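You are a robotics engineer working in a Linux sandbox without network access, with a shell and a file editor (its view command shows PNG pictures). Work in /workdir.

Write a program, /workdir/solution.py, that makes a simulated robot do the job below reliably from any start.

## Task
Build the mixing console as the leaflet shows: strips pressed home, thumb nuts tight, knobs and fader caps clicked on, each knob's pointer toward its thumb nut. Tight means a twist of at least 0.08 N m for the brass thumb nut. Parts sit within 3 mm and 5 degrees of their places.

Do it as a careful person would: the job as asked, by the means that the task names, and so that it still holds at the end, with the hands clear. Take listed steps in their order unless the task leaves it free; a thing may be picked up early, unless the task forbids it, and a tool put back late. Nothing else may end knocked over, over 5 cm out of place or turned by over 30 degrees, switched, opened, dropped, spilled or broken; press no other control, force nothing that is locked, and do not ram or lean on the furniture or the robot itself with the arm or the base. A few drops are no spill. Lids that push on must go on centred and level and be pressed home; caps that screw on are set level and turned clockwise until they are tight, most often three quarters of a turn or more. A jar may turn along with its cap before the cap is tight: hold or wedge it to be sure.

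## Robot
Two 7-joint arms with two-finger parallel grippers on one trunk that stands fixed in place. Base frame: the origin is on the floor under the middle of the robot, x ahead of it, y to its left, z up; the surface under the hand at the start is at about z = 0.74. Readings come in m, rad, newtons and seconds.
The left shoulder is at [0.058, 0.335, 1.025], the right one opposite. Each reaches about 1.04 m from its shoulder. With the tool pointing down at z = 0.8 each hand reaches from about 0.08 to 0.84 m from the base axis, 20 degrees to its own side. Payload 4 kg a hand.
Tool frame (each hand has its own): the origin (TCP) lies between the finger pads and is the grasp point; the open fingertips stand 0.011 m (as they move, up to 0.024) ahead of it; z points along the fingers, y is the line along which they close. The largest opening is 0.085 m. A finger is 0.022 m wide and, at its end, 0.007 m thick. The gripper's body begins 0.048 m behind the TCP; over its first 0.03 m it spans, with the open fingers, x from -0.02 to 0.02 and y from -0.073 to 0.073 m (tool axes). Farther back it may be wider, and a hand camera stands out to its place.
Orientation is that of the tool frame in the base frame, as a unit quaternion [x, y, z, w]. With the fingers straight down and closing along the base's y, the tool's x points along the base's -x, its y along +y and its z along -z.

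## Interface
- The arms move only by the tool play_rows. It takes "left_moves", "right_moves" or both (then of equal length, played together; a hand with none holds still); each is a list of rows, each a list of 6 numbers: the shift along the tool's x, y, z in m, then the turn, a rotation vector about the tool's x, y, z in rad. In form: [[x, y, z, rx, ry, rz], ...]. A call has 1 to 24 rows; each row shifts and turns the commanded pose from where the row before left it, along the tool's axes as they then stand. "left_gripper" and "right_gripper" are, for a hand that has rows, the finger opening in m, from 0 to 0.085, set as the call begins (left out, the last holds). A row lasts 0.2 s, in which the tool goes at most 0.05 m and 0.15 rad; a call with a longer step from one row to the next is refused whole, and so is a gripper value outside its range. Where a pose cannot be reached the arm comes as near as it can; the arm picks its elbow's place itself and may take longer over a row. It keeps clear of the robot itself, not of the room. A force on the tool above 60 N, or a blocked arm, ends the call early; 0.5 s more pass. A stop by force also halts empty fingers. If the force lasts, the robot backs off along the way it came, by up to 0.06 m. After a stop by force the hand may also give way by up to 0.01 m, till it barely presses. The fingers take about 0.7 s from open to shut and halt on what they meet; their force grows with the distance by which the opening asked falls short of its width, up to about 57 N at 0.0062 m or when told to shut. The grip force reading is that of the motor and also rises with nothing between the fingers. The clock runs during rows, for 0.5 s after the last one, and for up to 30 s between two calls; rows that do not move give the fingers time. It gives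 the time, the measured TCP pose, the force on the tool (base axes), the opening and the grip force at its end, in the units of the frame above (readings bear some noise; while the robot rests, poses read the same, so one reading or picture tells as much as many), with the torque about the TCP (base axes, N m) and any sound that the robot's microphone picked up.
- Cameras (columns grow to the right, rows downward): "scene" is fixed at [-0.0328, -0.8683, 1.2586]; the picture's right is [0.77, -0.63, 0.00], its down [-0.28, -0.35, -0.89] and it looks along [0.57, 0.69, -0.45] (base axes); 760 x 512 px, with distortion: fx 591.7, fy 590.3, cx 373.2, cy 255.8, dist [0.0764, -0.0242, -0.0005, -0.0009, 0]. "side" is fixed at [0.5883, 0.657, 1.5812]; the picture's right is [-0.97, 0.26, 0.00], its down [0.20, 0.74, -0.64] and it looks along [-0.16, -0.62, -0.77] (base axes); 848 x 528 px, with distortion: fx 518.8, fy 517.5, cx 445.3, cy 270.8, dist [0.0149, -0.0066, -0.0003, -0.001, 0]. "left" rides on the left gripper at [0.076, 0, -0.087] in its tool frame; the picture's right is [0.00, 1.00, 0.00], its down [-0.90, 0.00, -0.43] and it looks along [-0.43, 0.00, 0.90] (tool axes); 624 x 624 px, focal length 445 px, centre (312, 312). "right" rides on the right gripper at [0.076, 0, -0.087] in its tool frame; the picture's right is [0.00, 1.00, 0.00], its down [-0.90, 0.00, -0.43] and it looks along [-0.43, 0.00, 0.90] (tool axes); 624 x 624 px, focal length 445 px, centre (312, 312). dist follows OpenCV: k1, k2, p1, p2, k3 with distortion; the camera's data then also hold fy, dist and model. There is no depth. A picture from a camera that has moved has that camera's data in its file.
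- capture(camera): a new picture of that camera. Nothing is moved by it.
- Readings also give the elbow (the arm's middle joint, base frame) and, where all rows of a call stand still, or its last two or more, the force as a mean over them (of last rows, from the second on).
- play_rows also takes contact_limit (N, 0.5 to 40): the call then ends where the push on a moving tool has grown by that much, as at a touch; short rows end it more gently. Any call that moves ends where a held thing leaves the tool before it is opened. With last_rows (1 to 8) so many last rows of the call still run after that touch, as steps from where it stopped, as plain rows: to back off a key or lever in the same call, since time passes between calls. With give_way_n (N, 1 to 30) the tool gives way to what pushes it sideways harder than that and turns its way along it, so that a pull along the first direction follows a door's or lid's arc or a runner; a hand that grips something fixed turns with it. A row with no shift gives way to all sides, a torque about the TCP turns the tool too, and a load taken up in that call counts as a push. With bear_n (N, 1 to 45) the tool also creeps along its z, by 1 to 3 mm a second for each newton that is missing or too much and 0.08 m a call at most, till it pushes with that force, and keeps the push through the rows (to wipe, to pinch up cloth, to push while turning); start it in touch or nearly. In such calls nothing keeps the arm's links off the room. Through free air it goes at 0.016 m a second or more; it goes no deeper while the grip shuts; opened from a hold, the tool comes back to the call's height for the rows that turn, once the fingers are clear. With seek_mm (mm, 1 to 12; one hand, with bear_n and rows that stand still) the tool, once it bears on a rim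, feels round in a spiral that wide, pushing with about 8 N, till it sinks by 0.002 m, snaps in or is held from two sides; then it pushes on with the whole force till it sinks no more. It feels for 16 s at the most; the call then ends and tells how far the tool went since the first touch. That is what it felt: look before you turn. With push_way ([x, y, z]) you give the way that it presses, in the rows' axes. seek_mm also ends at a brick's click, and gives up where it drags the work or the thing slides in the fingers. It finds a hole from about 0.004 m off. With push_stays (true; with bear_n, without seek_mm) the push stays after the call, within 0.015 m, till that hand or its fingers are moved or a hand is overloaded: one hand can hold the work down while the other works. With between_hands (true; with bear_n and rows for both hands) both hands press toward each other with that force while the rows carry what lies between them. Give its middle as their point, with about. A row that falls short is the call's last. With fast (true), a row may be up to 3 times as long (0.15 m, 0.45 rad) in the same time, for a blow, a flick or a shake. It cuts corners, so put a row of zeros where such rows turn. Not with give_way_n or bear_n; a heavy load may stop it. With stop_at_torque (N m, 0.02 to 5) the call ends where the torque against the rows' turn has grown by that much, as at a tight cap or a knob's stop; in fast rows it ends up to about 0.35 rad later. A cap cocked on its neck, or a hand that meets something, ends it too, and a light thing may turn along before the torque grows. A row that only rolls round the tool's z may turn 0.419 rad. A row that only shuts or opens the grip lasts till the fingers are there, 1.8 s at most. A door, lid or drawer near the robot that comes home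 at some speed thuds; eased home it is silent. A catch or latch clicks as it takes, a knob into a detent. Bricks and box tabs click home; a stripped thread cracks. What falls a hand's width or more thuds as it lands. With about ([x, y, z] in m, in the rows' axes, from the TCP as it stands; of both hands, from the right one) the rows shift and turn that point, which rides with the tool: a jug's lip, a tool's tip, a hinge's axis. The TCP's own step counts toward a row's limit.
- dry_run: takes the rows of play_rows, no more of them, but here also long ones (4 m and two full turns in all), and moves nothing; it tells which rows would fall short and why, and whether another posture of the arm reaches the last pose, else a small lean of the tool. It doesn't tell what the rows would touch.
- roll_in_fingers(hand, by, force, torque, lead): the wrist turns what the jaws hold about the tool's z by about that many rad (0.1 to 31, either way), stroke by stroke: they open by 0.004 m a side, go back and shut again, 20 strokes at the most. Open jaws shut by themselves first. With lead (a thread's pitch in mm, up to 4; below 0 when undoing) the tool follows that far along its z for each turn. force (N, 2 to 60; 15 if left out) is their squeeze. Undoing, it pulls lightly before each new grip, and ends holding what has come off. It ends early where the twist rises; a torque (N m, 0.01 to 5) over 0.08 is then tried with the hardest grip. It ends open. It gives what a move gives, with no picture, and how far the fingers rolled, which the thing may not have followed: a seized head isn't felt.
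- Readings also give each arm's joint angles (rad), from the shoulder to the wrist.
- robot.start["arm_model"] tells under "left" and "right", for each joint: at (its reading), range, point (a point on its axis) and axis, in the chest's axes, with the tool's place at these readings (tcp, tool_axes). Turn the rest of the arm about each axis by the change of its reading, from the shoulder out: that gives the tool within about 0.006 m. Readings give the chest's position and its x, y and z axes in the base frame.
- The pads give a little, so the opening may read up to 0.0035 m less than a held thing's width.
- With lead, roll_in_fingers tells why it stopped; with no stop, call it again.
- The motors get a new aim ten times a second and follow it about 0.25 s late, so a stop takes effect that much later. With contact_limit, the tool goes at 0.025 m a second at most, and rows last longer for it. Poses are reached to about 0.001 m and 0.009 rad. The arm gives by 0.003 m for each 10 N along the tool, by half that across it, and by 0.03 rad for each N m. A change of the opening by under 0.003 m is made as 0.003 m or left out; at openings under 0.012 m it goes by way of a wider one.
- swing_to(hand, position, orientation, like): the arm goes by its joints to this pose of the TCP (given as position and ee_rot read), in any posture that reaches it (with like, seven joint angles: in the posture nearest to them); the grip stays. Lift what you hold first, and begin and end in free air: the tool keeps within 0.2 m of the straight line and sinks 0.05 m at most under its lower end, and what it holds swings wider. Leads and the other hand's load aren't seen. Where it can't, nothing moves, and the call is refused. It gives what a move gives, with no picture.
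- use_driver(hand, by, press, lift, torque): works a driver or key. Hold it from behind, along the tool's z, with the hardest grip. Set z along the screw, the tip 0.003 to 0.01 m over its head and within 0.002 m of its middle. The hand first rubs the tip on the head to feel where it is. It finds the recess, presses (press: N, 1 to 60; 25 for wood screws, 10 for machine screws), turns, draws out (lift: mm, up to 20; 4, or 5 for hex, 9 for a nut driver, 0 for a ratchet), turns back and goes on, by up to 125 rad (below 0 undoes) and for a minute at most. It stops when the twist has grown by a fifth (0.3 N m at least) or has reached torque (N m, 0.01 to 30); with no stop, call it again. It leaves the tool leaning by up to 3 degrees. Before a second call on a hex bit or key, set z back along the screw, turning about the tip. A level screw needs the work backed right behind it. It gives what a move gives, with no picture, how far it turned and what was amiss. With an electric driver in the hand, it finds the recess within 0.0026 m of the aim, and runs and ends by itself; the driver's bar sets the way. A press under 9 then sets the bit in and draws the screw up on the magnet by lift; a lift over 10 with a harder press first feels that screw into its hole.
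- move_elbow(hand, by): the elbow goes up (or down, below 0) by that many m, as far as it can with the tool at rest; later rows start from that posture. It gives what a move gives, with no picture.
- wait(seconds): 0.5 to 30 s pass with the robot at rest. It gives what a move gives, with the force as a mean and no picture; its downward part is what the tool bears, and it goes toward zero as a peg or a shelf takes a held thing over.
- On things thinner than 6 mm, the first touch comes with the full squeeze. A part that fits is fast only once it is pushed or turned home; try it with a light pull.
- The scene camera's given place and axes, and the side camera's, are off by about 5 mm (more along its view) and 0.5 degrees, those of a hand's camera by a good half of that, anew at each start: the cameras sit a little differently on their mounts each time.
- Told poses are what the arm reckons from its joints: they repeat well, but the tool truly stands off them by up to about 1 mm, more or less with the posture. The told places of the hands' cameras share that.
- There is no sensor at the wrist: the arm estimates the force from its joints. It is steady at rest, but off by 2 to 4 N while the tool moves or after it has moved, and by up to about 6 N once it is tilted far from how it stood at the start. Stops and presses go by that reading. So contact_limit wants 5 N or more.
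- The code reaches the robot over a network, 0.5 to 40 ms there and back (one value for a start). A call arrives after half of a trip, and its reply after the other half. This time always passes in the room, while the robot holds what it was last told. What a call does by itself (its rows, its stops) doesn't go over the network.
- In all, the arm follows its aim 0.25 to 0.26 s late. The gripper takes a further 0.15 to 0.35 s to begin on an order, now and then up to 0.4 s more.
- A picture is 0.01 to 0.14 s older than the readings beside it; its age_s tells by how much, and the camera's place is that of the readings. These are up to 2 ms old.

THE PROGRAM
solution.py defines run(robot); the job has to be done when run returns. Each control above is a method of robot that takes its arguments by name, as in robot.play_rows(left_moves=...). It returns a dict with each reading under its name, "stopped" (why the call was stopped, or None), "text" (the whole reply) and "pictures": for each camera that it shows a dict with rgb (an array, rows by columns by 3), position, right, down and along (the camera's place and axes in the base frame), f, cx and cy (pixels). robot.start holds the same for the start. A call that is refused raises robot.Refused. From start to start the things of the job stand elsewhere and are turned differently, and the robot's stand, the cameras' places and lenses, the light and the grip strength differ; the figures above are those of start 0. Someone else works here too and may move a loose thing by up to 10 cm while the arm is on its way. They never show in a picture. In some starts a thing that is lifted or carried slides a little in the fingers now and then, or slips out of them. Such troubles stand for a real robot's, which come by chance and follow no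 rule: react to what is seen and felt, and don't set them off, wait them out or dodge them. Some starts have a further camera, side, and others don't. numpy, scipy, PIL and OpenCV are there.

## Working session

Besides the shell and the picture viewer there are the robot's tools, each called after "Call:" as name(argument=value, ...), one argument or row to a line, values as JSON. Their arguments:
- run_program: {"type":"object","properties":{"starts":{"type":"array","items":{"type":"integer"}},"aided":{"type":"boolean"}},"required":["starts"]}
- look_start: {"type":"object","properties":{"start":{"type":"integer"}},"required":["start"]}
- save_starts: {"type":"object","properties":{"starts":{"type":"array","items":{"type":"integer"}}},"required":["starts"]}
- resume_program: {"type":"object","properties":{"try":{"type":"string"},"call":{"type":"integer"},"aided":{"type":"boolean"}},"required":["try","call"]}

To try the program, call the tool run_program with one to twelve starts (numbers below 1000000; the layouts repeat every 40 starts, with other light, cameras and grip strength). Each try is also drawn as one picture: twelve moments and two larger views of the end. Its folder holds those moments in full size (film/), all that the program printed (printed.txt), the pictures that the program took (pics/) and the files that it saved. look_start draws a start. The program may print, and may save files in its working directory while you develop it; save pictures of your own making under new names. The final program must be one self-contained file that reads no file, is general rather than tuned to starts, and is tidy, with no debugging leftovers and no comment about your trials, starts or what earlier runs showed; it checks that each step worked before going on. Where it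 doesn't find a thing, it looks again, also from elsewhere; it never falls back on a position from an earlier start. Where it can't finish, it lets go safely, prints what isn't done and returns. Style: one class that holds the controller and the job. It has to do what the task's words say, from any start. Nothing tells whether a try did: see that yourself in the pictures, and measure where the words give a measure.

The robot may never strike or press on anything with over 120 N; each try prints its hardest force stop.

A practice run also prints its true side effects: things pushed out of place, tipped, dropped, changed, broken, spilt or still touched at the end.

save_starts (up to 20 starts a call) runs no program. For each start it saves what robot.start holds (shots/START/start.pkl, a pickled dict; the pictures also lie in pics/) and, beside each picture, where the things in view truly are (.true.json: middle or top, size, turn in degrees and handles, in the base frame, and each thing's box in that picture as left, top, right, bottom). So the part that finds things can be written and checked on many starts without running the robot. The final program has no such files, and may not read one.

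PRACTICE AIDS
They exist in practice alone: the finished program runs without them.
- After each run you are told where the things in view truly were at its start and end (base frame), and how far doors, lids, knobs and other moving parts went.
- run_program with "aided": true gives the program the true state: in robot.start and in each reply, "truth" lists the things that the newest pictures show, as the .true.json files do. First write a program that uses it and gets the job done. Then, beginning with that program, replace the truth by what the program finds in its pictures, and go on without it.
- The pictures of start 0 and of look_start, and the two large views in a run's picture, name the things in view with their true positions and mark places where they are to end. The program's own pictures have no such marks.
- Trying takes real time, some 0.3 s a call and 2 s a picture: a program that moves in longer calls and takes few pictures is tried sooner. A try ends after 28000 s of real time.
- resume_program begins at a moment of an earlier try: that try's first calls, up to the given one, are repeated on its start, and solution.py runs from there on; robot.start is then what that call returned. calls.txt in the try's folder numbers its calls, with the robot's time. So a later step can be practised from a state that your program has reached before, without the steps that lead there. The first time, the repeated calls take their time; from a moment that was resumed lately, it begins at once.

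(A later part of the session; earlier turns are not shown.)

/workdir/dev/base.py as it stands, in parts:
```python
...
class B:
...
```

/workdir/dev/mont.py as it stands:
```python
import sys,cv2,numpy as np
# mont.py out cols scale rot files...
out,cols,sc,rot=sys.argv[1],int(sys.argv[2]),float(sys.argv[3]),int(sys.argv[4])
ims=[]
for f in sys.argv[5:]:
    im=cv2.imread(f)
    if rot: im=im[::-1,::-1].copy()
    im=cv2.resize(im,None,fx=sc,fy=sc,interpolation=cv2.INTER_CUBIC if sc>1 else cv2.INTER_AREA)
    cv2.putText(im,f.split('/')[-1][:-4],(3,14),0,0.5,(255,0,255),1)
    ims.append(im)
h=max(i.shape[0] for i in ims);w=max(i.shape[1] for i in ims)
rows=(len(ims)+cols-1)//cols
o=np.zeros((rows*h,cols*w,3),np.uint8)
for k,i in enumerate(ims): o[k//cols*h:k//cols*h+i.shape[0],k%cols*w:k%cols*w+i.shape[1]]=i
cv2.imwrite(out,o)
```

Call:
run_program(
  starts=[0],
)

```text
start 0: the program ran to its end; ended at 164 s after 73 calls; force stops 0; side effects: none; picture: runs/005_start0/film.png
truly, at the start (base frame, m): console frame middle [0.587, -0.094, 0.772], turned -89.0 degrees; red channel strip middle [0.434, -0.517, 0.76], turned 179.0 degrees; yellow channel strip middle [0.63, 0.101, 0.772], turned -89.0 degrees; green channel strip middle [0.419, 0.052, 0.76], turned 1.0 degrees; blue channel strip middle [0.626, -0.266, 0.772], turned -91.0 degrees; brass thumb nut middle [0.728, -0.361, 0.747], turned 172.0 degrees; brass thumb nut middle [0.556, -0.335, 0.747], turned -86.0 degrees; brass thumb nut middle [0.719, 0.194, 0.747], turned 16.0 degrees; brass thumb nut middle [0.614, 0.281, 0.747], turned 91.0 degrees; large red knob middle [0.436, 0.41, 0.749], turned -125.0 degrees; large yellow knob middle [0.519, -0.476, 0.749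], turned 96.0 degrees; large green knob middle [0.447, -0.189, 0.749], turned -22.0 degrees; large blue knob middle [0.428, 0.354, 0.749], turned 124.0 degrees; small red knob middle [0.4, 0.23, 0.749], turned 87.0 degrees; small yellow knob middle [0.654, -0.451, 0.749], turned 99.0 degrees; small green knob middle [0.594, -0.529, 0.749], turned -52.0 degrees
truly, at the end (base frame, m): console frame middle [0.587, -0.094, 0.772], turned -89.0 degrees; red channel strip middle [0.434, -0.517, 0.76], turned 179.0 degrees; yellow channel strip middle [0.63, 0.101, 0.772], turned -89.0 degrees; green channel strip middle [0.419, 0.052, 0.76], turned 1.0 degrees; blue channel strip middle [0.626, -0.266, 0.772], turned -91.0 degrees; brass thumb nut middle [0.728, -0.361, 0.747], turned 172.0 degrees; brass thumb nut middle [0.556, -0.335, 0.747], turned -86.0 degrees; brass thumb nut middle [0.719, 0.194, 0.747], turned 16.0 degrees; brass thumb nut middle [0.614, 0.281, 0.747], turned 91.0 degrees; large red knob middle [0.436, 0.41, 0.749], turned -125.0 degrees; large yellow knob middle [0.519, -0.476, 0.749], turned 96.0 degrees; large green knob middle [0.447, -0.189, 0.749], turned -22.0 degrees; large blue knob middle [0.428, 0.354, 0.749], turned 124.0 degrees; small red knob middle [0.4, 0.23, 0.749], turned 87.0 degrees; small yellow knob middle [0.654, -0.451, 0.749], turned 99.0 degrees; small green knob middle [0.594, -0.529, 0.749], turned -52.0 degrees
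one [0.565, 0.33, -0.204, 2.039, 0.747, 0.557, 1.796] F [-0.4, -0.4, -0.1] w 0.0851 0.1 t 129.0 real 1.2
    ik [ 0.571  0.332 -0.2    2.039  0.75   0.558  1.789]
swing right [ 0.3984 -0.5     0.8674] err [0.  0.  0.1] [-0.24 -0.01  0.1 ] None [-0.632, 0.351, -0.127, 2.129, -0.059, 0.527, -2.576] F [0.0, 1.2, -0.7] w 0.0851 0.1 t 142.3 real 5.7
    ik [-0.692  0.357 -0.2    2.126 -0.012  0.528 -2.622]
swing right [ 0.5869 -0.2225  0.9218] err [-0.7  0.8  0.6] [-0.22  0.04  0.22] None [-0.188, 0.67, -0.23, 1.438, -0.354, 1.077, -1.388] F [0.6, -0.8, 0.8] w 0.0851 0.1 t 146.5 real 2.0
    ik [-0.175  0.668 -0.2    1.441 -0.379  1.081 -1.369]
swing right [ 0.434  -0.5356  0.8674] err [-0.5  0.  -0.2] [ 0.31  0.01 -0.04] None [-0.723, 0.56, -0.176, 1.754, -0.056, 0.923, -0.969] F [0.4, 1.4, 1.3] w 0.0851 0.1 t 148.6 real 1.1
    ik [-0.736  0.56  -0.2    1.754 -0.033  0.92  -0.99 ]
no ik [ 0.71545889 -0.09420459  0.92182305]
swing right [ 0.4696 -0.5001  0.8674] err [ 0.7  0.1 -0.3] [-0.02  0.01 -0.14] None [-0.494, 0.63, -0.215, 1.621, 0.197, 1.061, 0.197] F [0.6, -0.7, -0.4] w 0.0851 0.0 t 152.8 real 2.0
    ik [-0.487  0.627 -0.2    1.623  0.19   1.059  0.207]
no ik [0.5868977  0.03445901 0.92182305]
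swing right [ 0.434  -0.4644  0.8674] err [ 0.   0.6 -0. ] [ 0.02  0.15 -0.22] None [-0.405, 0.445, -0.236, 1.976, 0.38, 0.742, 1.478] F [1.6, -0.4, 0.6] w 0.0851 0.0 t 157.2 real 2.0
    ik [-0.38   0.44  -0.2    1.979  0.36   0.731  1.502]
still right [ 0.434  -0.4638  0.8674] err [ 0.  -0.1  0. ] [ 0.08  0.08 -0.01] None [-0.405, 0.445, -0.236, 1.976, 0.38, 0.742, 1.478] F [1.6, -0.4, 0.7] w 0.0605 0.1 t 158.6 real 0.7
still right [ 0.434  -0.4639  0.8674] err [0.  0.1 0. ] [0. 0. 0.] None [-0.405, 0.445, -0.236, 1.976, 0.38, 0.742, 1.478] F [1.6, -0.4, 0.7] w 0.0403 0.0 t 159.9 real 0.7
still right [ 0.434  -0.4638  0.8674] err [0. 0. 0.] [0. 0. 0.] None [-0.405, 0.445, -0.236, 1.976, 0.38, 0.742, 1.478] F [1.6, -0.4, 0.7] w 0.0304 0.0 t 161.2 real 0.6
still right [ 0.434  -0.4638  0.8674] err [0. 0. 0.] [0. 0. 0.] None [-0.405, 0.445, -0.236, 1.976, 0.38, 0.742, 1.478] F [1.6, -0.4, 0.6] w 0.0205 0.1 t 162.4 real 0.6
still right [ 0.434  -0.4638  0.8674] err [ 0.  -0.1  0. ] [0. 0. 0.] None [-0.405, 0.445, -0.236, 1.976, 0.38, 0.742, 1.478] F [1.6, -0.4, 0.7] w 0.0102 0.2 t 163.5 real 0.6
still right [ 0.434  -0.4639  0.8674] err [0.  0.1 0. ] [0. 0. 0.] None [-0.405, 0.445, -0.236, 1.976, 0.38, 0.742, 1.478] F [1.6, -0.4, 0.7] w 0.0 41.6 t 164.5 real 0.6
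```

```bash
cd /workdir; grep -v '    ik' runs/005_start0/printed.txt | cut -c1-220 | sed -n '22,52p'; cd runs/005_start0; ls *.png | tr '\n' ' '; python3 ../../dev/mont.py /workdir/dev/m.png 6 0.5 0 v*.png g*.png
```

```text
swing right [ 0.5496 -0.1314  0.9639] err [ 0.1 -0.1  0. ] [0.   0.   0.18] None [0.291, 0.592, -0.159, 1.318, 0.094, 1.239, -2.808] F [0.5, -0.5, -0.7] w 0.0851 0.1 t 33.4 real 7.4
swing right [ 0.587  -0.1469  0.9639] err [-0.2 -0.2  0.1] [ 0.    0.16 -0.16] None [0.223, 0.667, -0.208, 1.185, 0.131, 1.306, -1.997] F [-1.0, -0.2, -0.5] w 0.0851 0.1 t 36.5 real 1.6
swing right [ 0.6244 -0.1314  0.9639] err [ 0.1 -0.2 -0.8] [-0.02  0.26  0.08] None [0.255, 0.773, -0.187, 0.983, 0.131, 1.4, -1.196] F [-0.9, 1.0, 0.4] w 0.0851 0.0 t 39.5 real 1.6
swing right [ 0.6399 -0.094   0.9639] err [-0.3 -0.1 -0.1] [-0.23  0.    0.11] None [0.302, 0.855, -0.232, 0.826, 0.178, 1.478, -0.471] F [0.1, -0.3, -0.2] w 0.0851 0.3 t 42.4 real 1.3
swing right [ 0.6244 -0.0566  0.9639] err [0.3 0.  0.1] [-0.17 -0.19 -0.33] None [0.38, 0.855, -0.197, 0.82, 0.154, 1.477, 0.257] F [-0.6, -0.2, -0.9] w 0.0851 0.1 t 45.2 real 1.3
swing right [ 0.587  -0.0411  0.9639] err [-0.1 -0.2  0.3] [0.   0.   0.08] None [0.408, 0.777, -0.215, 0.977, 0.154, 1.4, 0.986] F [0.6, -0.3, 0.5] w 0.0851 0.2 t 48.0 real 1.3
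swing right [ 0.5496 -0.0566  0.9639] err [-0.6  0.2  0. ] [ 0.06 -0.15 -0.03] None [0.403, 0.668, -0.206, 1.182, 0.133, 1.3, 1.758] F [0.5, 0.9, -0.8] w 0.0851 0.0 t 51.0 real 1.3
swing right [ 0.5685 -0.094   0.8917] err [ 0.2 -0.1  0.2] [ 0.11  0.   -0.11] None [0.328, 0.737, -0.194, 1.299, 0.143, 1.121, 2.606] F [0.9, 2.2, -0.1] w 0.0851 0.0 t 54.2 real 1.5
swing right [ 0.5739 -0.1071  0.8917] err [-0.   0.5  0.2] [-0.17 -0.19  0.18] None [0.328, 0.731, -0.15, 1.304, 0.115, 1.115, -2.843] F [1.0, 1.1, -0.8] w 0.0851 0.0 t 70.5 real 8.0
swing right [ 0.587  -0.1125  0.8917] err [ 0.   0.2 -0.2] [ 0.    0.16 -0.32] None [0.304, 0.756, -0.164, 1.257, 0.124, 1.14, -2.051] F [-0.4, 0.3, 0.3] w 0.0851 0.1 t 73.6 real 1.6
swing right [ 0.6001 -0.1071  0.8917] err [-0.2  0.1 -0.4] [-0.17  0.19 -0.03] None [0.291, 0.794, -0.199, 1.187, 0.154, 1.18, -1.279] F [-0.2, -0.1, 0.0] w 0.0851 0.0 t 76.6 real 1.4
swing right [ 0.6055 -0.094   0.8917] err [-0.2 -0.3  0.1] [-0.23  0.   -0.11] None [0.314, 0.815, -0.197, 1.14, 0.157, 1.203, -0.508] F [-1.2, 0.9, -0.9] w 0.0851 0.0 t 79.5 real 1.3
swing right [ 0.6001 -0.0809  0.8917] err [0.2 0.2 0.2] [-0.15  0.06 -0.23] None [0.332, 0.817, -0.208, 1.138, 0.164, 1.203, 0.246] F [-0.2, 1.6, 0.3] w 0.0851 0.0 t 82.4 real 1.3
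swing right [ 0.587  -0.0755  0.8917] err [ 0.3 -0.4 -0.5] [0.08 0.08 0.16] None [0.339, 0.796, -0.218, 1.185, 0.166, 1.178, 1.018] F [1.1, -0.2, 0.5] w 0.0851 0.1 t 85.3 real 1.4
swing right [ 0.5739 -0.0809  0.8917] err [ 0.2  0.2 -0.3] [ 0.11 -0.04 -0.13] None [0.34, 0.761, -0.208, 1.251, 0.155, 1.143, 1.798] F [0.0, 0.5, -1.0] w 0.0851 0.0 t 88.3 real 1.5
swing right [ 0.6204 -0.266   0.8646] err [ 0.3  0.1 -0.1] [ 0.11 -0.23 -0.11] None [-0.021, 0.778, -0.246, 1.323, 0.195, 1.059, 2.889] F [0.7, 1.0, 0.6] w 0.0851 0.1 t 92.2 real 1.8
swing right [ 0.622  -0.27    0.8646] err [ 0.2 -0.1 -0.5] [-0.11 -0.04  0.03] None [0.023, 0.773, -0.152, 1.316, 0.122, 1.059, -2.546] F [0.5, 0.1, -1.0] w 0.0851 0.2 t 108.6 real 7.1
swing right [ 0.626  -0.2716  0.8646] err [ 0.1  0.4 -0.6] [ 0.    0.16 -0.32] None [-0.014, 0.791, -0.22, 1.293, 0.178, 1.079, -1.801] F [-0.2, 0.5, 0.1] w 0.0851 0.0 t 111.5 real 1.4
swing right [ 0.63   -0.27    0.8646] err [ 0.1  0.3 -0.2] [-0.15 -0.06  0.08] None [-0.003, 0.798, -0.206, 1.274, 0.169, 1.087, -1.007] F [-1.0, 0.6, 0.0] w 0.0851 0.1 t 114.5 real 1.4
swing right [ 0.6316 -0.266   0.8646] err [-0.   0.  -0.2] [-0.23 -0.11 -0.23] None [-0.002, 0.801, -0.218, 1.269, 0.182, 1.089, -0.241] F [-0.1, -0.3, -1.2] w 0.0851 0.0 t 117.5 real 1.3
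swing right [ 0.63   -0.262   0.8646] err [ 0.  -0.4  0. ] [-0.04  0.11 -0.08] None [0.003, 0.799, -0.216, 1.274, 0.176, 1.087, 0.545] F [0.8, 0.0, -1.3] w 0.0851 0.1 t 120.5 real 1.3
swing right [ 0.626  -0.2604  0.8646] err [-0.5  0.1  0.3] [-0.08 -0.08 -0.16] None [0.009, 0.789, -0.216, 1.293, 0.176, 1.077, 1.321] F [-0.6, -0.4, 0.1] w 0.0851 0.1 t 123.4 real 1.6
swing right [ 0.622  -0.262   0.8646] err [-0.1  0.   0.1] [ 0.06 -0.15 -0.18] None [0.002, 0.78, -0.22, 1.314, 0.176, 1.065, 2.108] F [-0.9, 0.4, -0.1] w 0.0851 0.1 t 126.4 real 1.5
swing right [ 0.4585 -0.094   0.9218] err [-0.  -0.2  0.7] [0.09 0.   0.14] None [0.565, 0.33, -0.204, 2.039, 0.747, 0.557, 1.796] F [-0.4, -0.4, -0.1] w 0.0851 0.1 t 129.0 real 1.2
swing right [ 0.3984 -0.5     0.8674] err [0.  0.  0.1] [-0.24 -0.01  0.1 ] None [-0.632, 0.351, -0.127, 2.129, -0.059, 0.527, -2.576] F [0.0, 1.2, -0.7] w 0.0851 0.1 t 142.3 real 5.7
swing right [ 0.5869 -0.2225  0.9218] err [-0.7  0.8  0.6] [-0.22  0.04  0.22] None [-0.188, 0.67, -0.23, 1.438, -0.354, 1.077, -1.388] F [0.6, -0.8, 0.8] w 0.0851 0.1 t 146.5 real 2.0
swing right [ 0.434  -0.5356  0.8674] err [-0.5  0.  -0.2] [ 0.31  0.01 -0.04] None [-0.723, 0.56, -0.176, 1.754, -0.056, 0.923, -0.969] F [0.4, 1.4, 1.3] w 0.0851 0.1 t 148.6 real 1.1
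no ik [ 0.71545889 -0.09420459  0.92182305]
swing right [ 0.4696 -0.5001  0.8674] err [ 0.7  0.1 -0.3] [-0.02  0.01 -0.14] None [-0.494, 0.63, -0.215, 1.621, 0.197, 1.061, 0.197] F [0.6, -0.7, -0.4] w 0.0851 0.0 t 152.8 real 2.0
no ik [0.5868977  0.03445901 0.92182305]
swing right [ 0.434  -0.4644  0.8674] err [ 0.   0.6 -0. ] [ 0.02  0.15 -0.22] None [-0.405, 0.445, -0.236, 1.976, 0.38, 0.742, 1.478] F [1.6, -0.4, 0.6] w 0.0851 0.0 t 157.2 real 2.0
film.png g00.png g10.png g20.png g30.png g40.png g60.png v00.png v01.png v02.png v03.png v04.png v05.png v06.png v07.png v08.png v09.png v10.png v11.png v12.png v13.png v14.png v15.png v16.png v17.png v18.png v19.png v20.png v21.png v22.png v23.png v24.png v25.png v26.png v27.png v29.png v31.png 
```

View /workdir/dev/m.png

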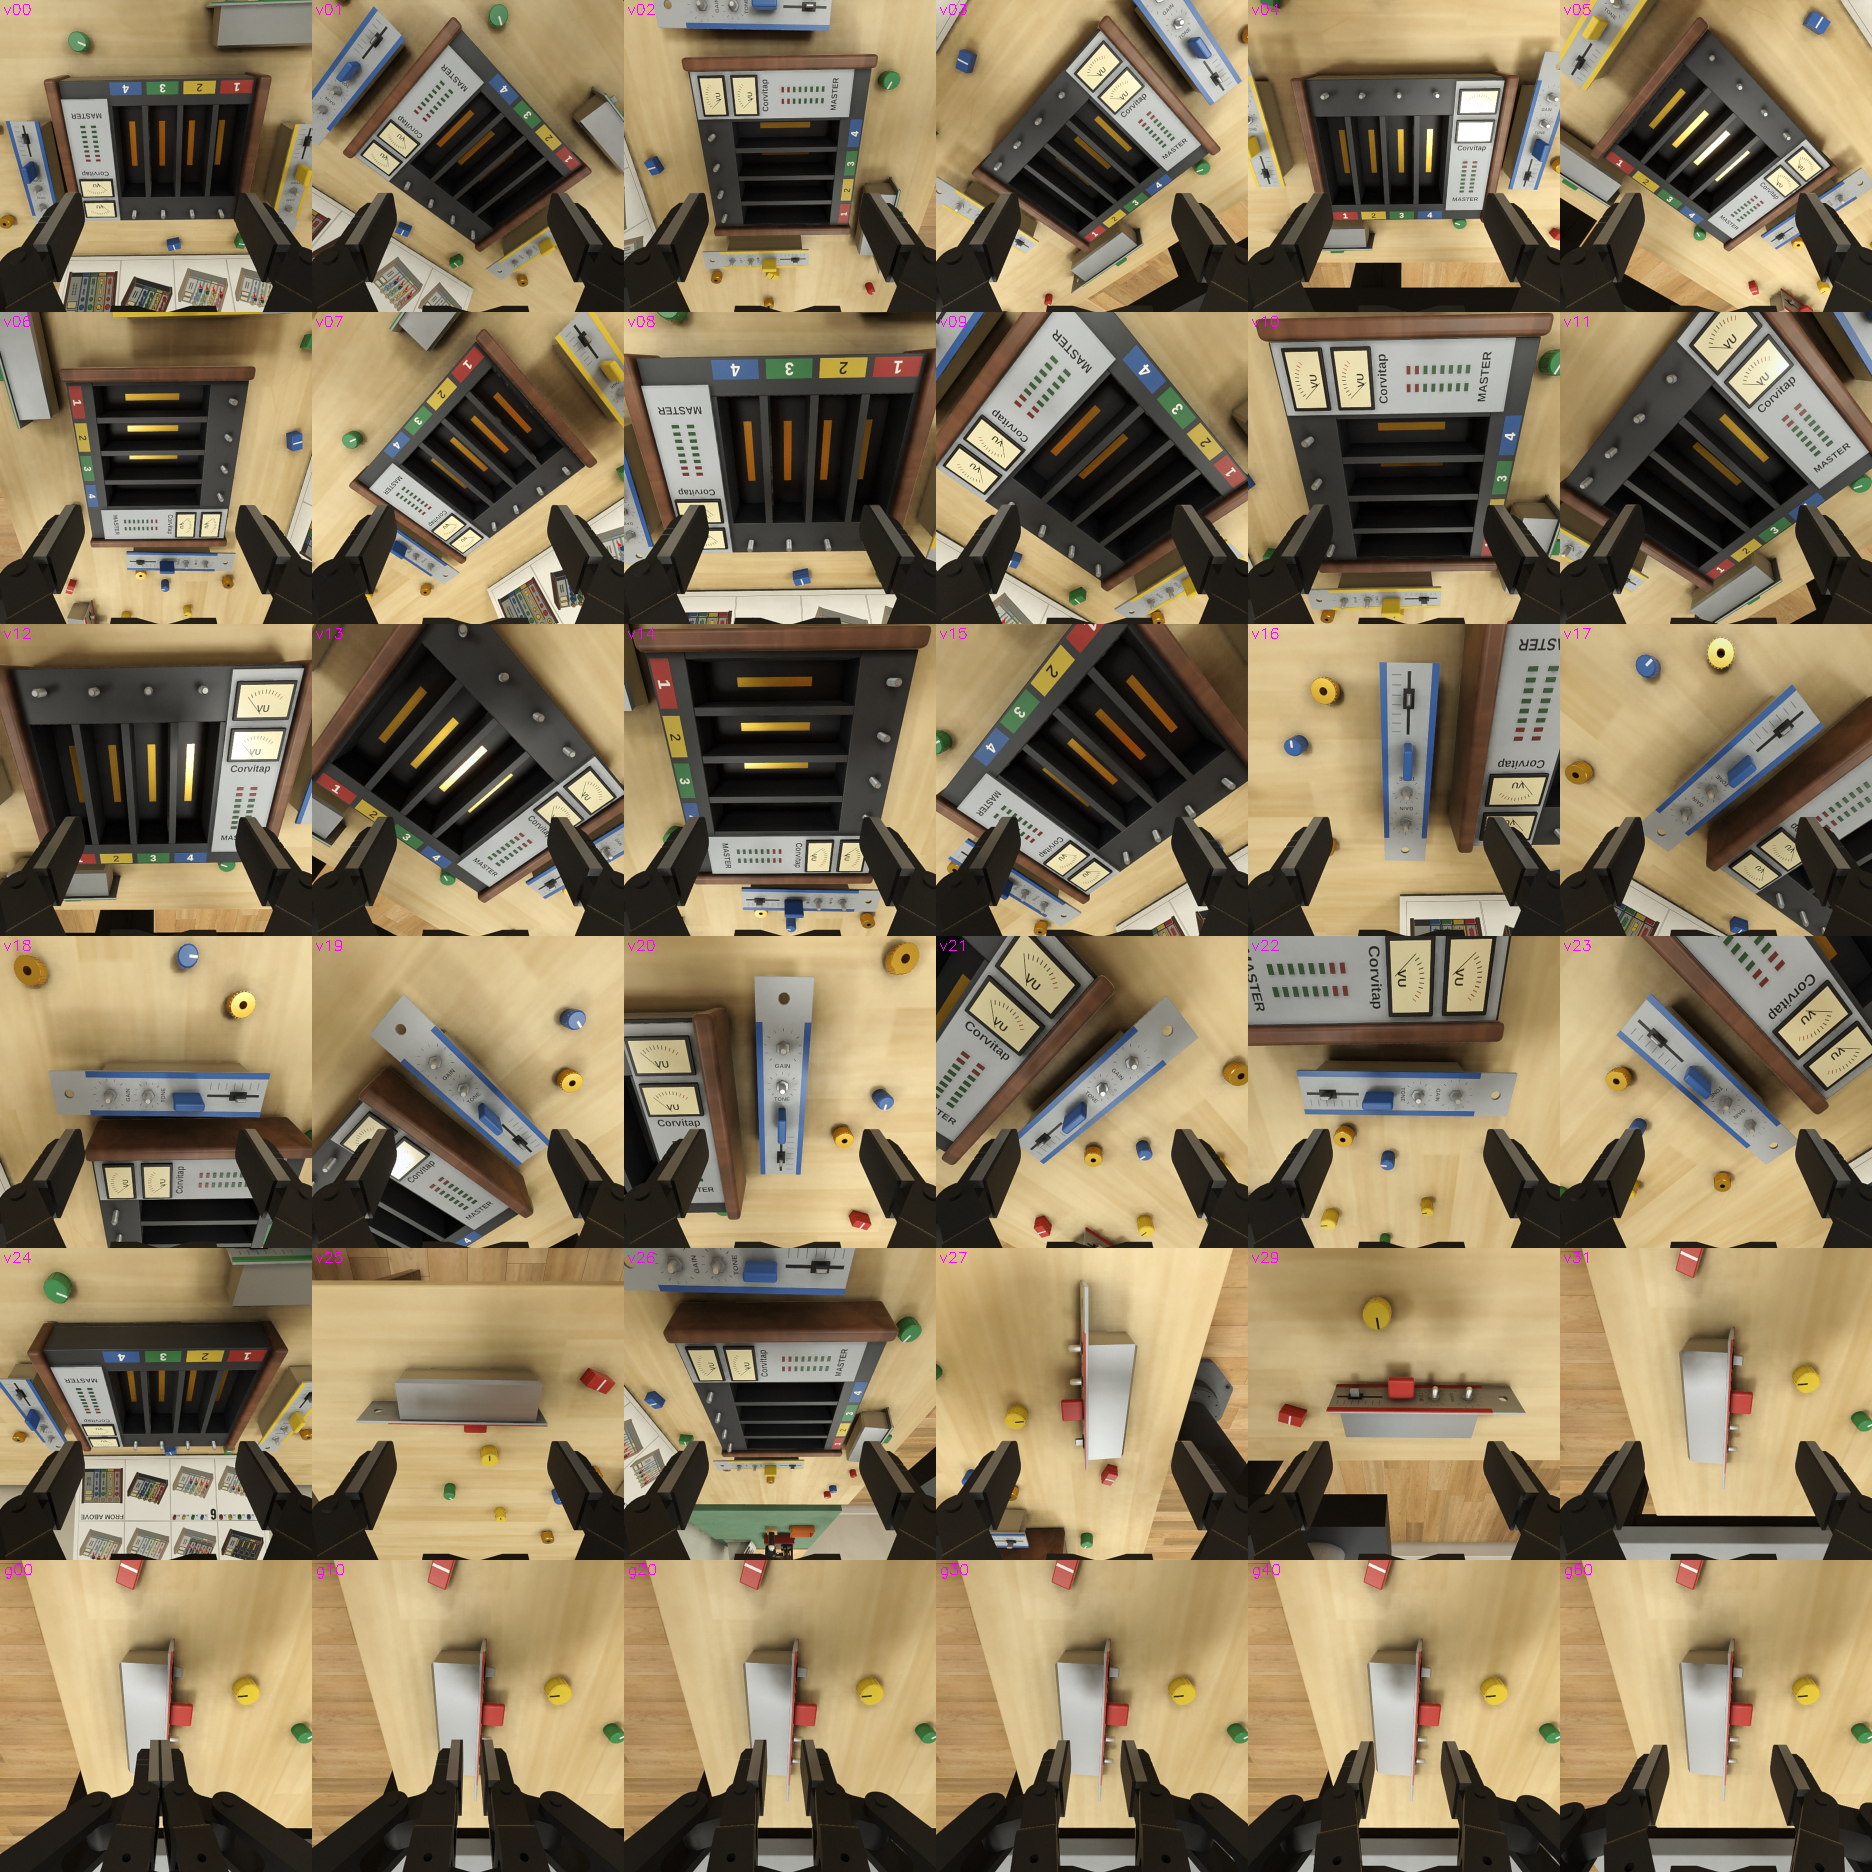

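```bash
cd /workdir; cat > dev/ba.py <<'E'
import numpy as np, cv2, pickle, glob, sys
from scipy.optimize import least_squares
from scipy.sparse import lil_matrix
from scipy.spatial.transform import Rotation as Rot
np.set_printoptions(suppress=True,linewidth=200,precision=4)
fs=sorted(glob.glob(sys.argv[1]+'/v*.pkl')); V=[pickle.load(open(f,'rb')) for f in fs]
def camR(v):
    M=np.array([v['right'],v['down'],v['along']]).T; u,s,vt=np.linalg.svd(M); return u@vt
Rs=np.array([camR(v) for v in V]); Ps=np.array([v['position'] for v in V])
print('told mount',np.array([v['tcp'][1].T@(v['position']-v['tcp'][0]) for v in V]).mean(0),np.array([v['tcp'][1].T@(v['position']-v['tcp'][0]) for v in V]).std(0))
print(np.array([v['tcp'][1].T@camR(v) for v in V]).mean(0))
sift=cv2.SIFT_create(3000,contrastThreshold=0.02,enable_precise_upscale=True); K=[];D=[]
for v in V:
    m=np.full((624,624),255,np.uint8); m[375:,:185]=0; m[375:,440:]=0; m[600:]=0
    k,d=sift.detectAndCompute(cv2.cvtColor(v['rgb'],cv2.COLOR_RGB2GRAY),m); K.append(np.array([p.pt for p in k])); D.append(d)
f=444.9
def rays(i,uv): 
    r=np.c_[(uv-312)/f,np.ones(len(uv))]@Rs[i].T; return r/np.linalg.norm(r,axis=1)[:,None]
obs=[];X=[]
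bf=cv2.BFMatcher()
for i in range(len(V)):
    for j in range(i+1,len(V)):
        ms=[a for a,b in bf.knnMatch(D[i],D[j],2) if a.distance<0.7*b.distance]
        if len(ms)<5: continue
        a=K[i][[m.queryIdx for m in ms]];b=K[j][[m.trainIdx for m in ms]]
        ra,rb=rays(i,a),rays(j,b); w=Ps[j]-Ps[i]; c=(ra*rb).sum(1)
        ta=(ra@w-c*(rb@w))/(1-c*c+1e-9); tb=(c*(ra@w)-rb@w)/(1-c*c+1e-9)
        A=Ps[i]+ra*ta[:,None];B=Ps[j]+rb*tb[:,None]
        ok=(np.linalg.norm(A-B,axis=1)<0.012)&(A[:,2]>0.71)&(A[:,2]<0.83)
        for k in np.where(ok)[0][:60]: obs.append((i,j,*a[k],*b[k])); X.append((A[k]+B[k])/2)
obs=np.array(obs); print(len(obs))
I=obs[:,0].astype(int);J=obs[:,1].astype(int)
def poses(x):
    R=Rs@Rot.from_rotvec(x[3:6]).as_matrix(); P=Ps+Rs@x[:3]
    d=x[9:].reshape(-1,6)
    if len(d): R=Rot.from_rotvec(d[:,3:]).as_matrix()@R; P=P+d[:,:3]
    return R,P
def res(x,full=False):
    R,P=poses(x); ff=f+x[6]*1000; c=312+x[7:9]*0-0.5
    ra=np.einsum('nij,nj->ni',R[I],np.c_[(obs[:,2:4]-c)/ff,np.ones(len(I))]); rb=np.einsum('nij,nj->ni',R[J],np.c_[(obs[:,4:6]-c)/ff,np.ones(len(I))])
    ra/=np.linalg.norm(ra,axis=1)[:,None]; rb/=np.linalg.norm(rb,axis=1)[:,None]
    w=P[J]-P[I]; n=np.cross(ra,rb); e=(n*w).sum(1)/np.sqrt((np.cross(w,ra)**2).sum(1)+(np.cross(w,rb)**2).sum(1))*ff
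    if full: return e
    d=x[9:].reshape(-1,6)
    return np.r_[e/0.3,(d[:,:3]/0.0004).ravel(),(d[:,3:]/0.001).ravel(),x[:3]/0.005,x[6]*1000/FS,x[7:9]]
for FS in (0.001,10):
    r=least_squares(res,np.zeros(9),loss='cauchy',x_scale=0.001); print('mount only',r.x*1000,np.median(np.abs(res(r.x,True))))
    r=least_squares(res,np.r_[r.x,np.zeros(6*len(V))],loss='cauchy',x_scale=0.001,max_nfev=40); print('all',r.x[:9]*1000,np.median(np.abs(res(r.x,True))))
    print(r.x[9:].reshape(-1,6).std(0)*1000)
    if FS<1:
        R,P=poses(r.x); pickle.dump({fs[i].split('/')[-1][:-4]:dict(R=R[i],P=P[i],rgb=V[i]['rgb']) for i in range(len(V))},open(sys.argv[1]+'/ba.pkl','wb'))
E
time python3 dev/ba.py runs/005_start0
```

```text
told mount [ 0.0764  0.     -0.0862] [0.0003 0.0003 0.0002]
[[ 0.0001 -0.9027 -0.4304]
 [ 1.      0.      0.0001]
 [-0.0001 -0.4304  0.9027]]
8958
mount only [-1.956  -0.8565 -2.691   0.2966 -2.1709 -0.4246  0.0001  0.      0.    ] 0.24227723459542444
all [-1.9568 -0.5372 -3.006   1.0062 -2.1874  0.1764  0.      0.     -0.    ] 0.161550646836695
[0.1133 0.1243 0.2246 0.5248 0.388  0.2892]
mount only [-1.9573 -0.7781 -3.3244  0.5996 -2.1723 -0.3451  1.5558  0.      0.    ] 0.23301366154678305
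all [-1.9572 -0.5722 -3.1483  0.803  -2.1924  0.1898  0.4195 -0.     -0.    ] 0.16010929610336946
[0.1164 0.1195 0.2254 0.4853 0.3936 0.3079]
real	0m19.821s
user	0m27.976s
sys	0m0.702s
```

```bash
cd /workdir; cat > dev/meas.py <<'E'
import numpy as np, cv2, pickle
np.set_printoptions(suppress=True,linewidth=200,precision=4)
V=pickle.load(open('/workdir/runs/005_start0/ba.pkl','rb')); f=444.9
def proj(v,X):
    c=(X-v['P'])@v['R']; return c[...,:2]/c[...,2:]*f+311.5
def ortho(v,O,ex,ey,xr,yr,res):
    xs=np.arange(xr[0],xr[1],res)+res/2; ys=np.arange(yr[1],yr[0],-res)-res/2
    X=np.array(O)+xs[None,:,None]*np.array(ex)+ys[:,None,None]*np.array(ey)
    uv=proj(v,X).astype(np.float32)
    m=np.ones((624,624),np.uint8); m[375:,:185]=0; m[375:,440:]=0; m[600:]=0
    return cv2.remap(v['rgb'],uv[...,0],uv[...,1],cv2.INTER_CUBIC),cv2.remap(m,uv[...,0],uv[...,1],cv2.INTER_NEAREST)>0
def axes(yaw):
    a=np.radians(yaw); return np.array([np.cos(a),np.sin(a),0]),np.array([-np.sin(a),np.cos(a),0])
def stack(names,O,yaw,xr,yr,res):
    ex,ey=axes(yaw); A=[ortho(V[n],O,ex,ey,xr,yr,res) for n in names]
    I=np.array([a for a,_ in A],np.float32); M=np.array([m for _,m in A]); I[~M]=np.nan
    return I
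def sweep(names,O,yaw,xr,yr,zs,res=0.0003):
    out=[]
    for z in zs:
        I=stack(names,[O[0],O[1],z],yaw,xr,yr,res).mean(3); I=I-np.nanmean(I,axis=(1,2),keepdims=True)
        out.append(np.nanmean(np.abs(I-np.nanmedian(I,0))))
    return zs[int(np.argmin(out))]
def grid(im,xr,yr,res,step=0.01):
    im=np.ascontiguousarray(np.nan_to_num(im).astype(np.uint8)[:,:,::-1]); o=im.copy()
    for x in np.arange(np.ceil(xr[0]/step)*step,xr[1],step):
        u=int(round((x-xr[0])/res-0.5)); cv2.line(o,(u,0),(u,o.shape[0]),(255,0,255),1); cv2.putText(im,'%d'%round(x*1000),(u+1,10),0,0.35,(255,255,0),1); cv2.putText(o,'%d'%round(x*1000),(u+1,10),0,0.35,(255,255,0),1)
    for y in np.arange(np.ceil(yr[0]/step)*step,yr[1],step):
        u=int(round((yr[1]-y)/res-0.5)); cv2.line(o,(0,u),(o.shape[1],u),(255,0,255),1); cv2.putText(im,'%d'%round(y*1000),(1,u-2),0,0.35,(255,255,0),1); cv2.putText(o,'%d'%round(y*1000),(1,u-2),0,0.35,(255,255,0),1)
    return cv2.addWeighted(im,0.7,o,0.3,0)
E
cat > dev/m1.py <<'E'
import warnings; warnings.filterwarnings('ignore')
from meas import *
N=['v%02d'%i for i in range(16)]; O=[0.587,-0.094]
zs=np.arange(0.735,0.812,0.0002)
print('labels',sweep(N,O,-89,(-0.11,0.06),(-0.1,-0.08),zs))
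print('leds',sweep(N,O,-89,(0.07,0.1),(-0.06,0.02),zs))
print('vu',sweep(N,O,-89,(0.07,0.1),(0.03,0.09),zs))
print('floor',sweep(N,O,-89,(-0.05,0.05),(-0.04,0.03),zs[:60]))
print('table',sweep(N,O,-89,(-0.05,0.05),(-0.18,-0.13),zs[:60]))
S=['v%02d'%i for i in range(16,24)]
print('strip plate',sweep(S,[0.626,-0.266],-91,(-0.018,0.018),(0.005,0.085),zs))
E
cd dev; python3 m1.py
```

```text
labels 0.7909999999999938
leds 0.7937999999999935
vu 0.7963999999999932
floor 0.7467999999999987
table 0.7467999999999987
strip plate 0.7833999999999947
```

```bash
cd /workdir/dev; cat > m2.py <<'E'
import warnings; warnings.filterwarnings('ignore')
from meas import *
N=['v%02d'%i for i in range(16)]; O=[0.587,-0.094]
xr=(-0.135,0.135);yr=(-0.115,0.115);res=0.0002
I=np.nanmedian(stack(N,O+[0.7908],-89,xr,yr,res),0)
I=255*(np.clip(I,0,255)/255)**0.6
cv2.imwrite('m.png',grid(I,xr,yr,res))
S=['v%02d'%i for i in range(16,24)]
xr=(-0.03,0.03);yr=(-0.1,0.1);res=0.00015
A=[grid(np.nanmedian(stack(S,[0.626,-0.266,z],-91,xr,yr,res),0),xr,yr,res) for z in (0.7834,0.786,0.7945,0.805)]
cv2.imwrite('m2.png',np.hstack(A))
E
python3 m2.py
```

```text
(no output)
```

View /workdir/dev/m.png

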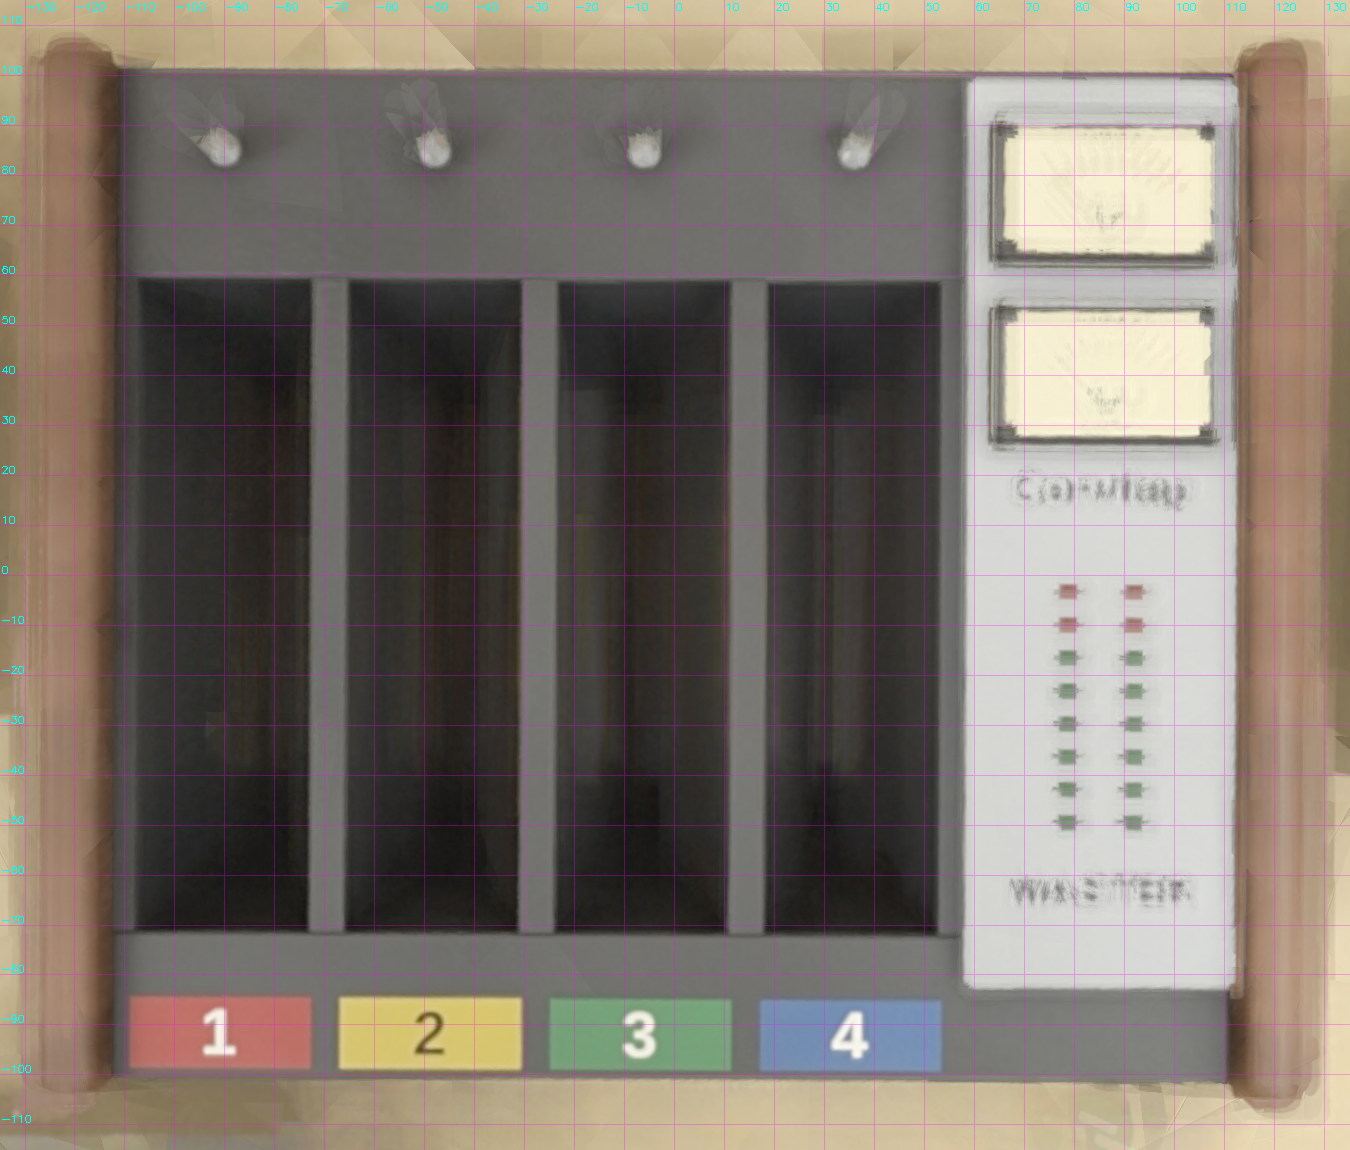

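View /workdir/dev/m2.png

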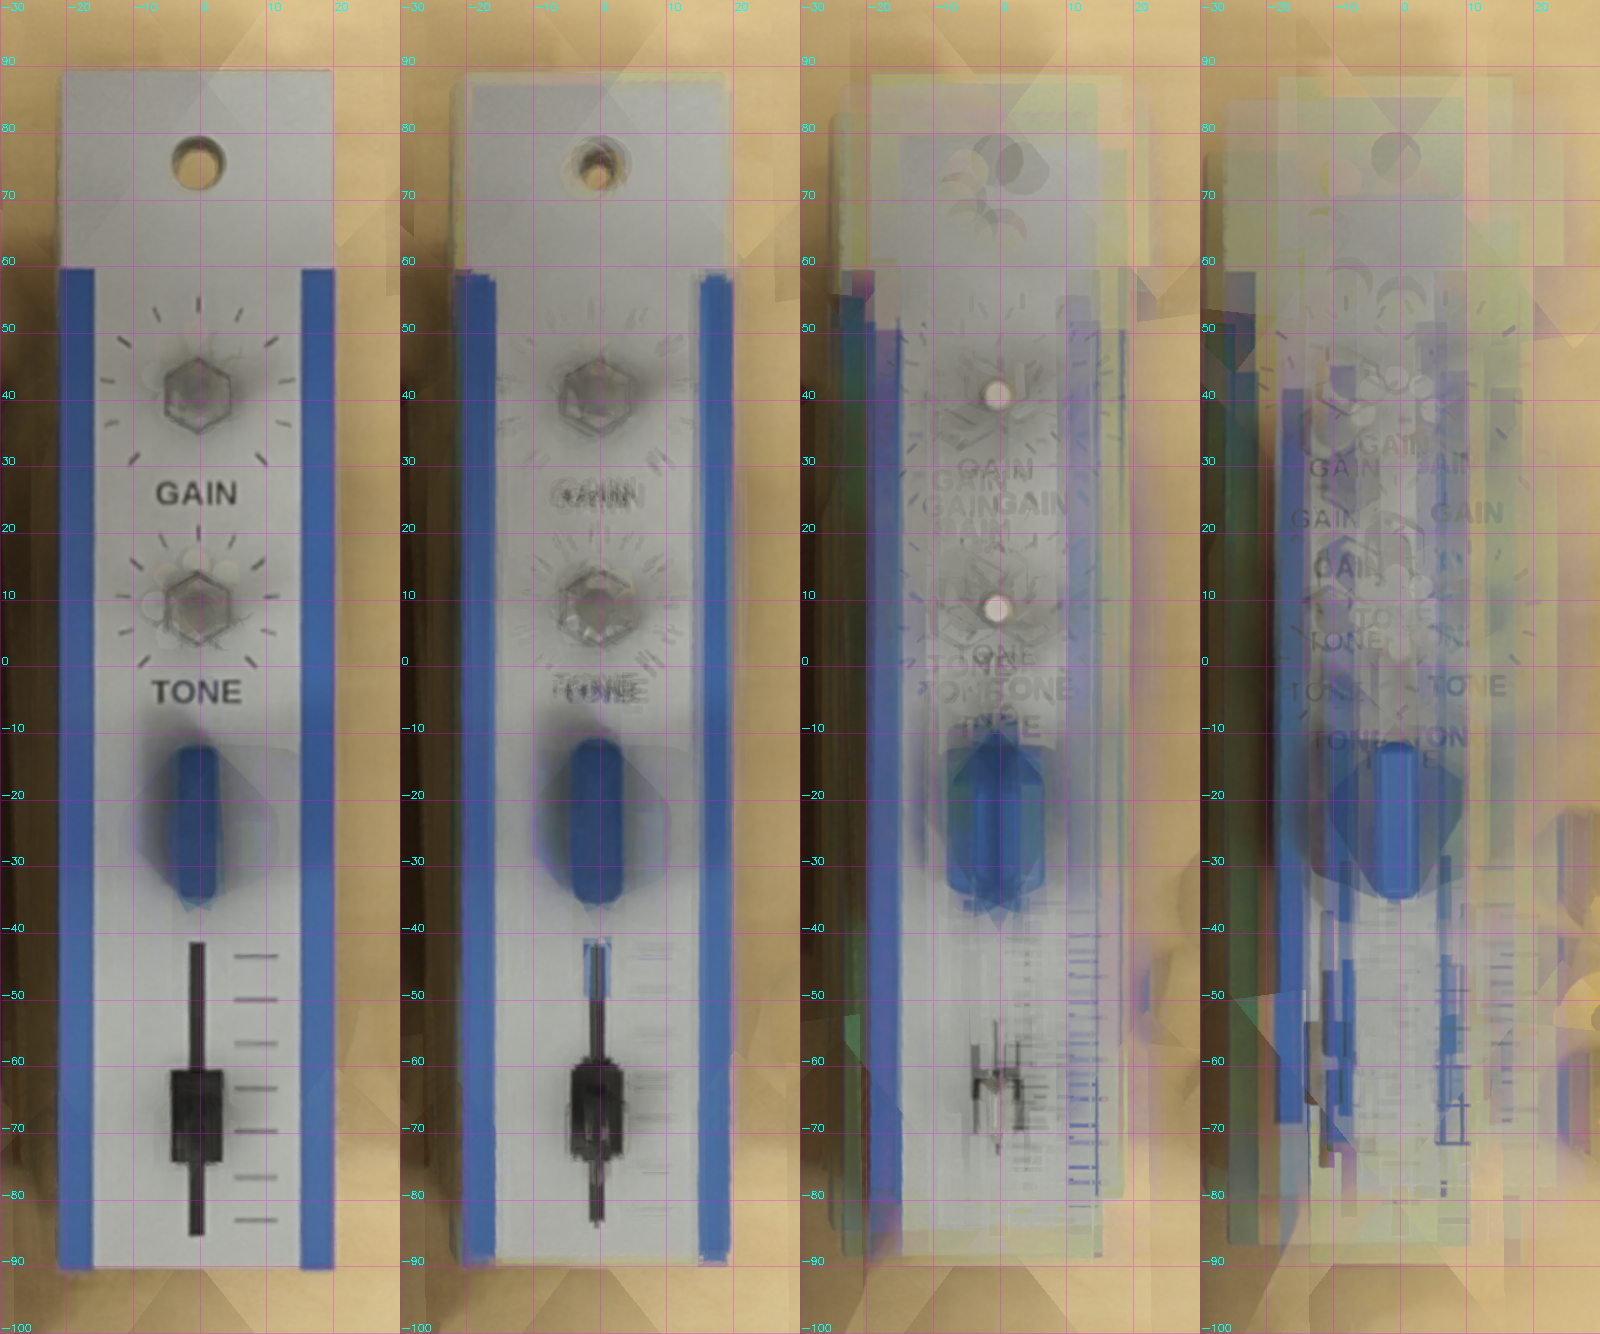

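```bash
cd /workdir/dev; cat > m3.py <<'E'
import warnings; warnings.filterwarnings('ignore')
from meas import *
ex,ey=axes(-91); ez=np.array([0,0,1.])
O=np.array([0.626,-0.266,0.74])-0.0005*ex-0.0004*ey
rows=[]
xr=(-0.1,0.1);yr=(-0.005,0.075);res=0.00015
for n,off in (('v18',0),('v22',0),('v26',0)):
    I,m=ortho(V[n],O+off*ex,ey,ez,xr,yr,res); rows.append(grid(I,xr,yr,res))
cv2.imwrite('m.png',np.vstack(rows))
S=['v%02d'%i for i in range(16,24)]
A=[]
xr=(-0.018,0.018);yr=xr;res=0.0001
for c,z,SS in (([0.556,-0.335],0.755,S),([0.600,-0.362],0.758,S),([0.447,-0.189],0.758,['v00','v01','v02','v07','v24','v05','v06','v03','v26']),([0.405,-0.375],0.754,['v25','v27','v29','v31','v21']),([0.519,-0.476],0.758,['v25','v27','v29','v31','v21'])):
    print(sweep(SS,c,0,(-0.007,0.007),(-0.007,0.007),np.arange(0.748,0.762,0.0002),0.0002))
    A.append(grid(np.nanmedian(stack(SS,c+[z],0,xr,yr,res),0),xr,yr,res,0.005))
cv2.imwrite('m2.png',np.hstack(A))
E
python3 m3.py
```

```text
0.7555999999999992
0.7585999999999988
0.7585999999999988
0.756799999999999
0.7575999999999989
```

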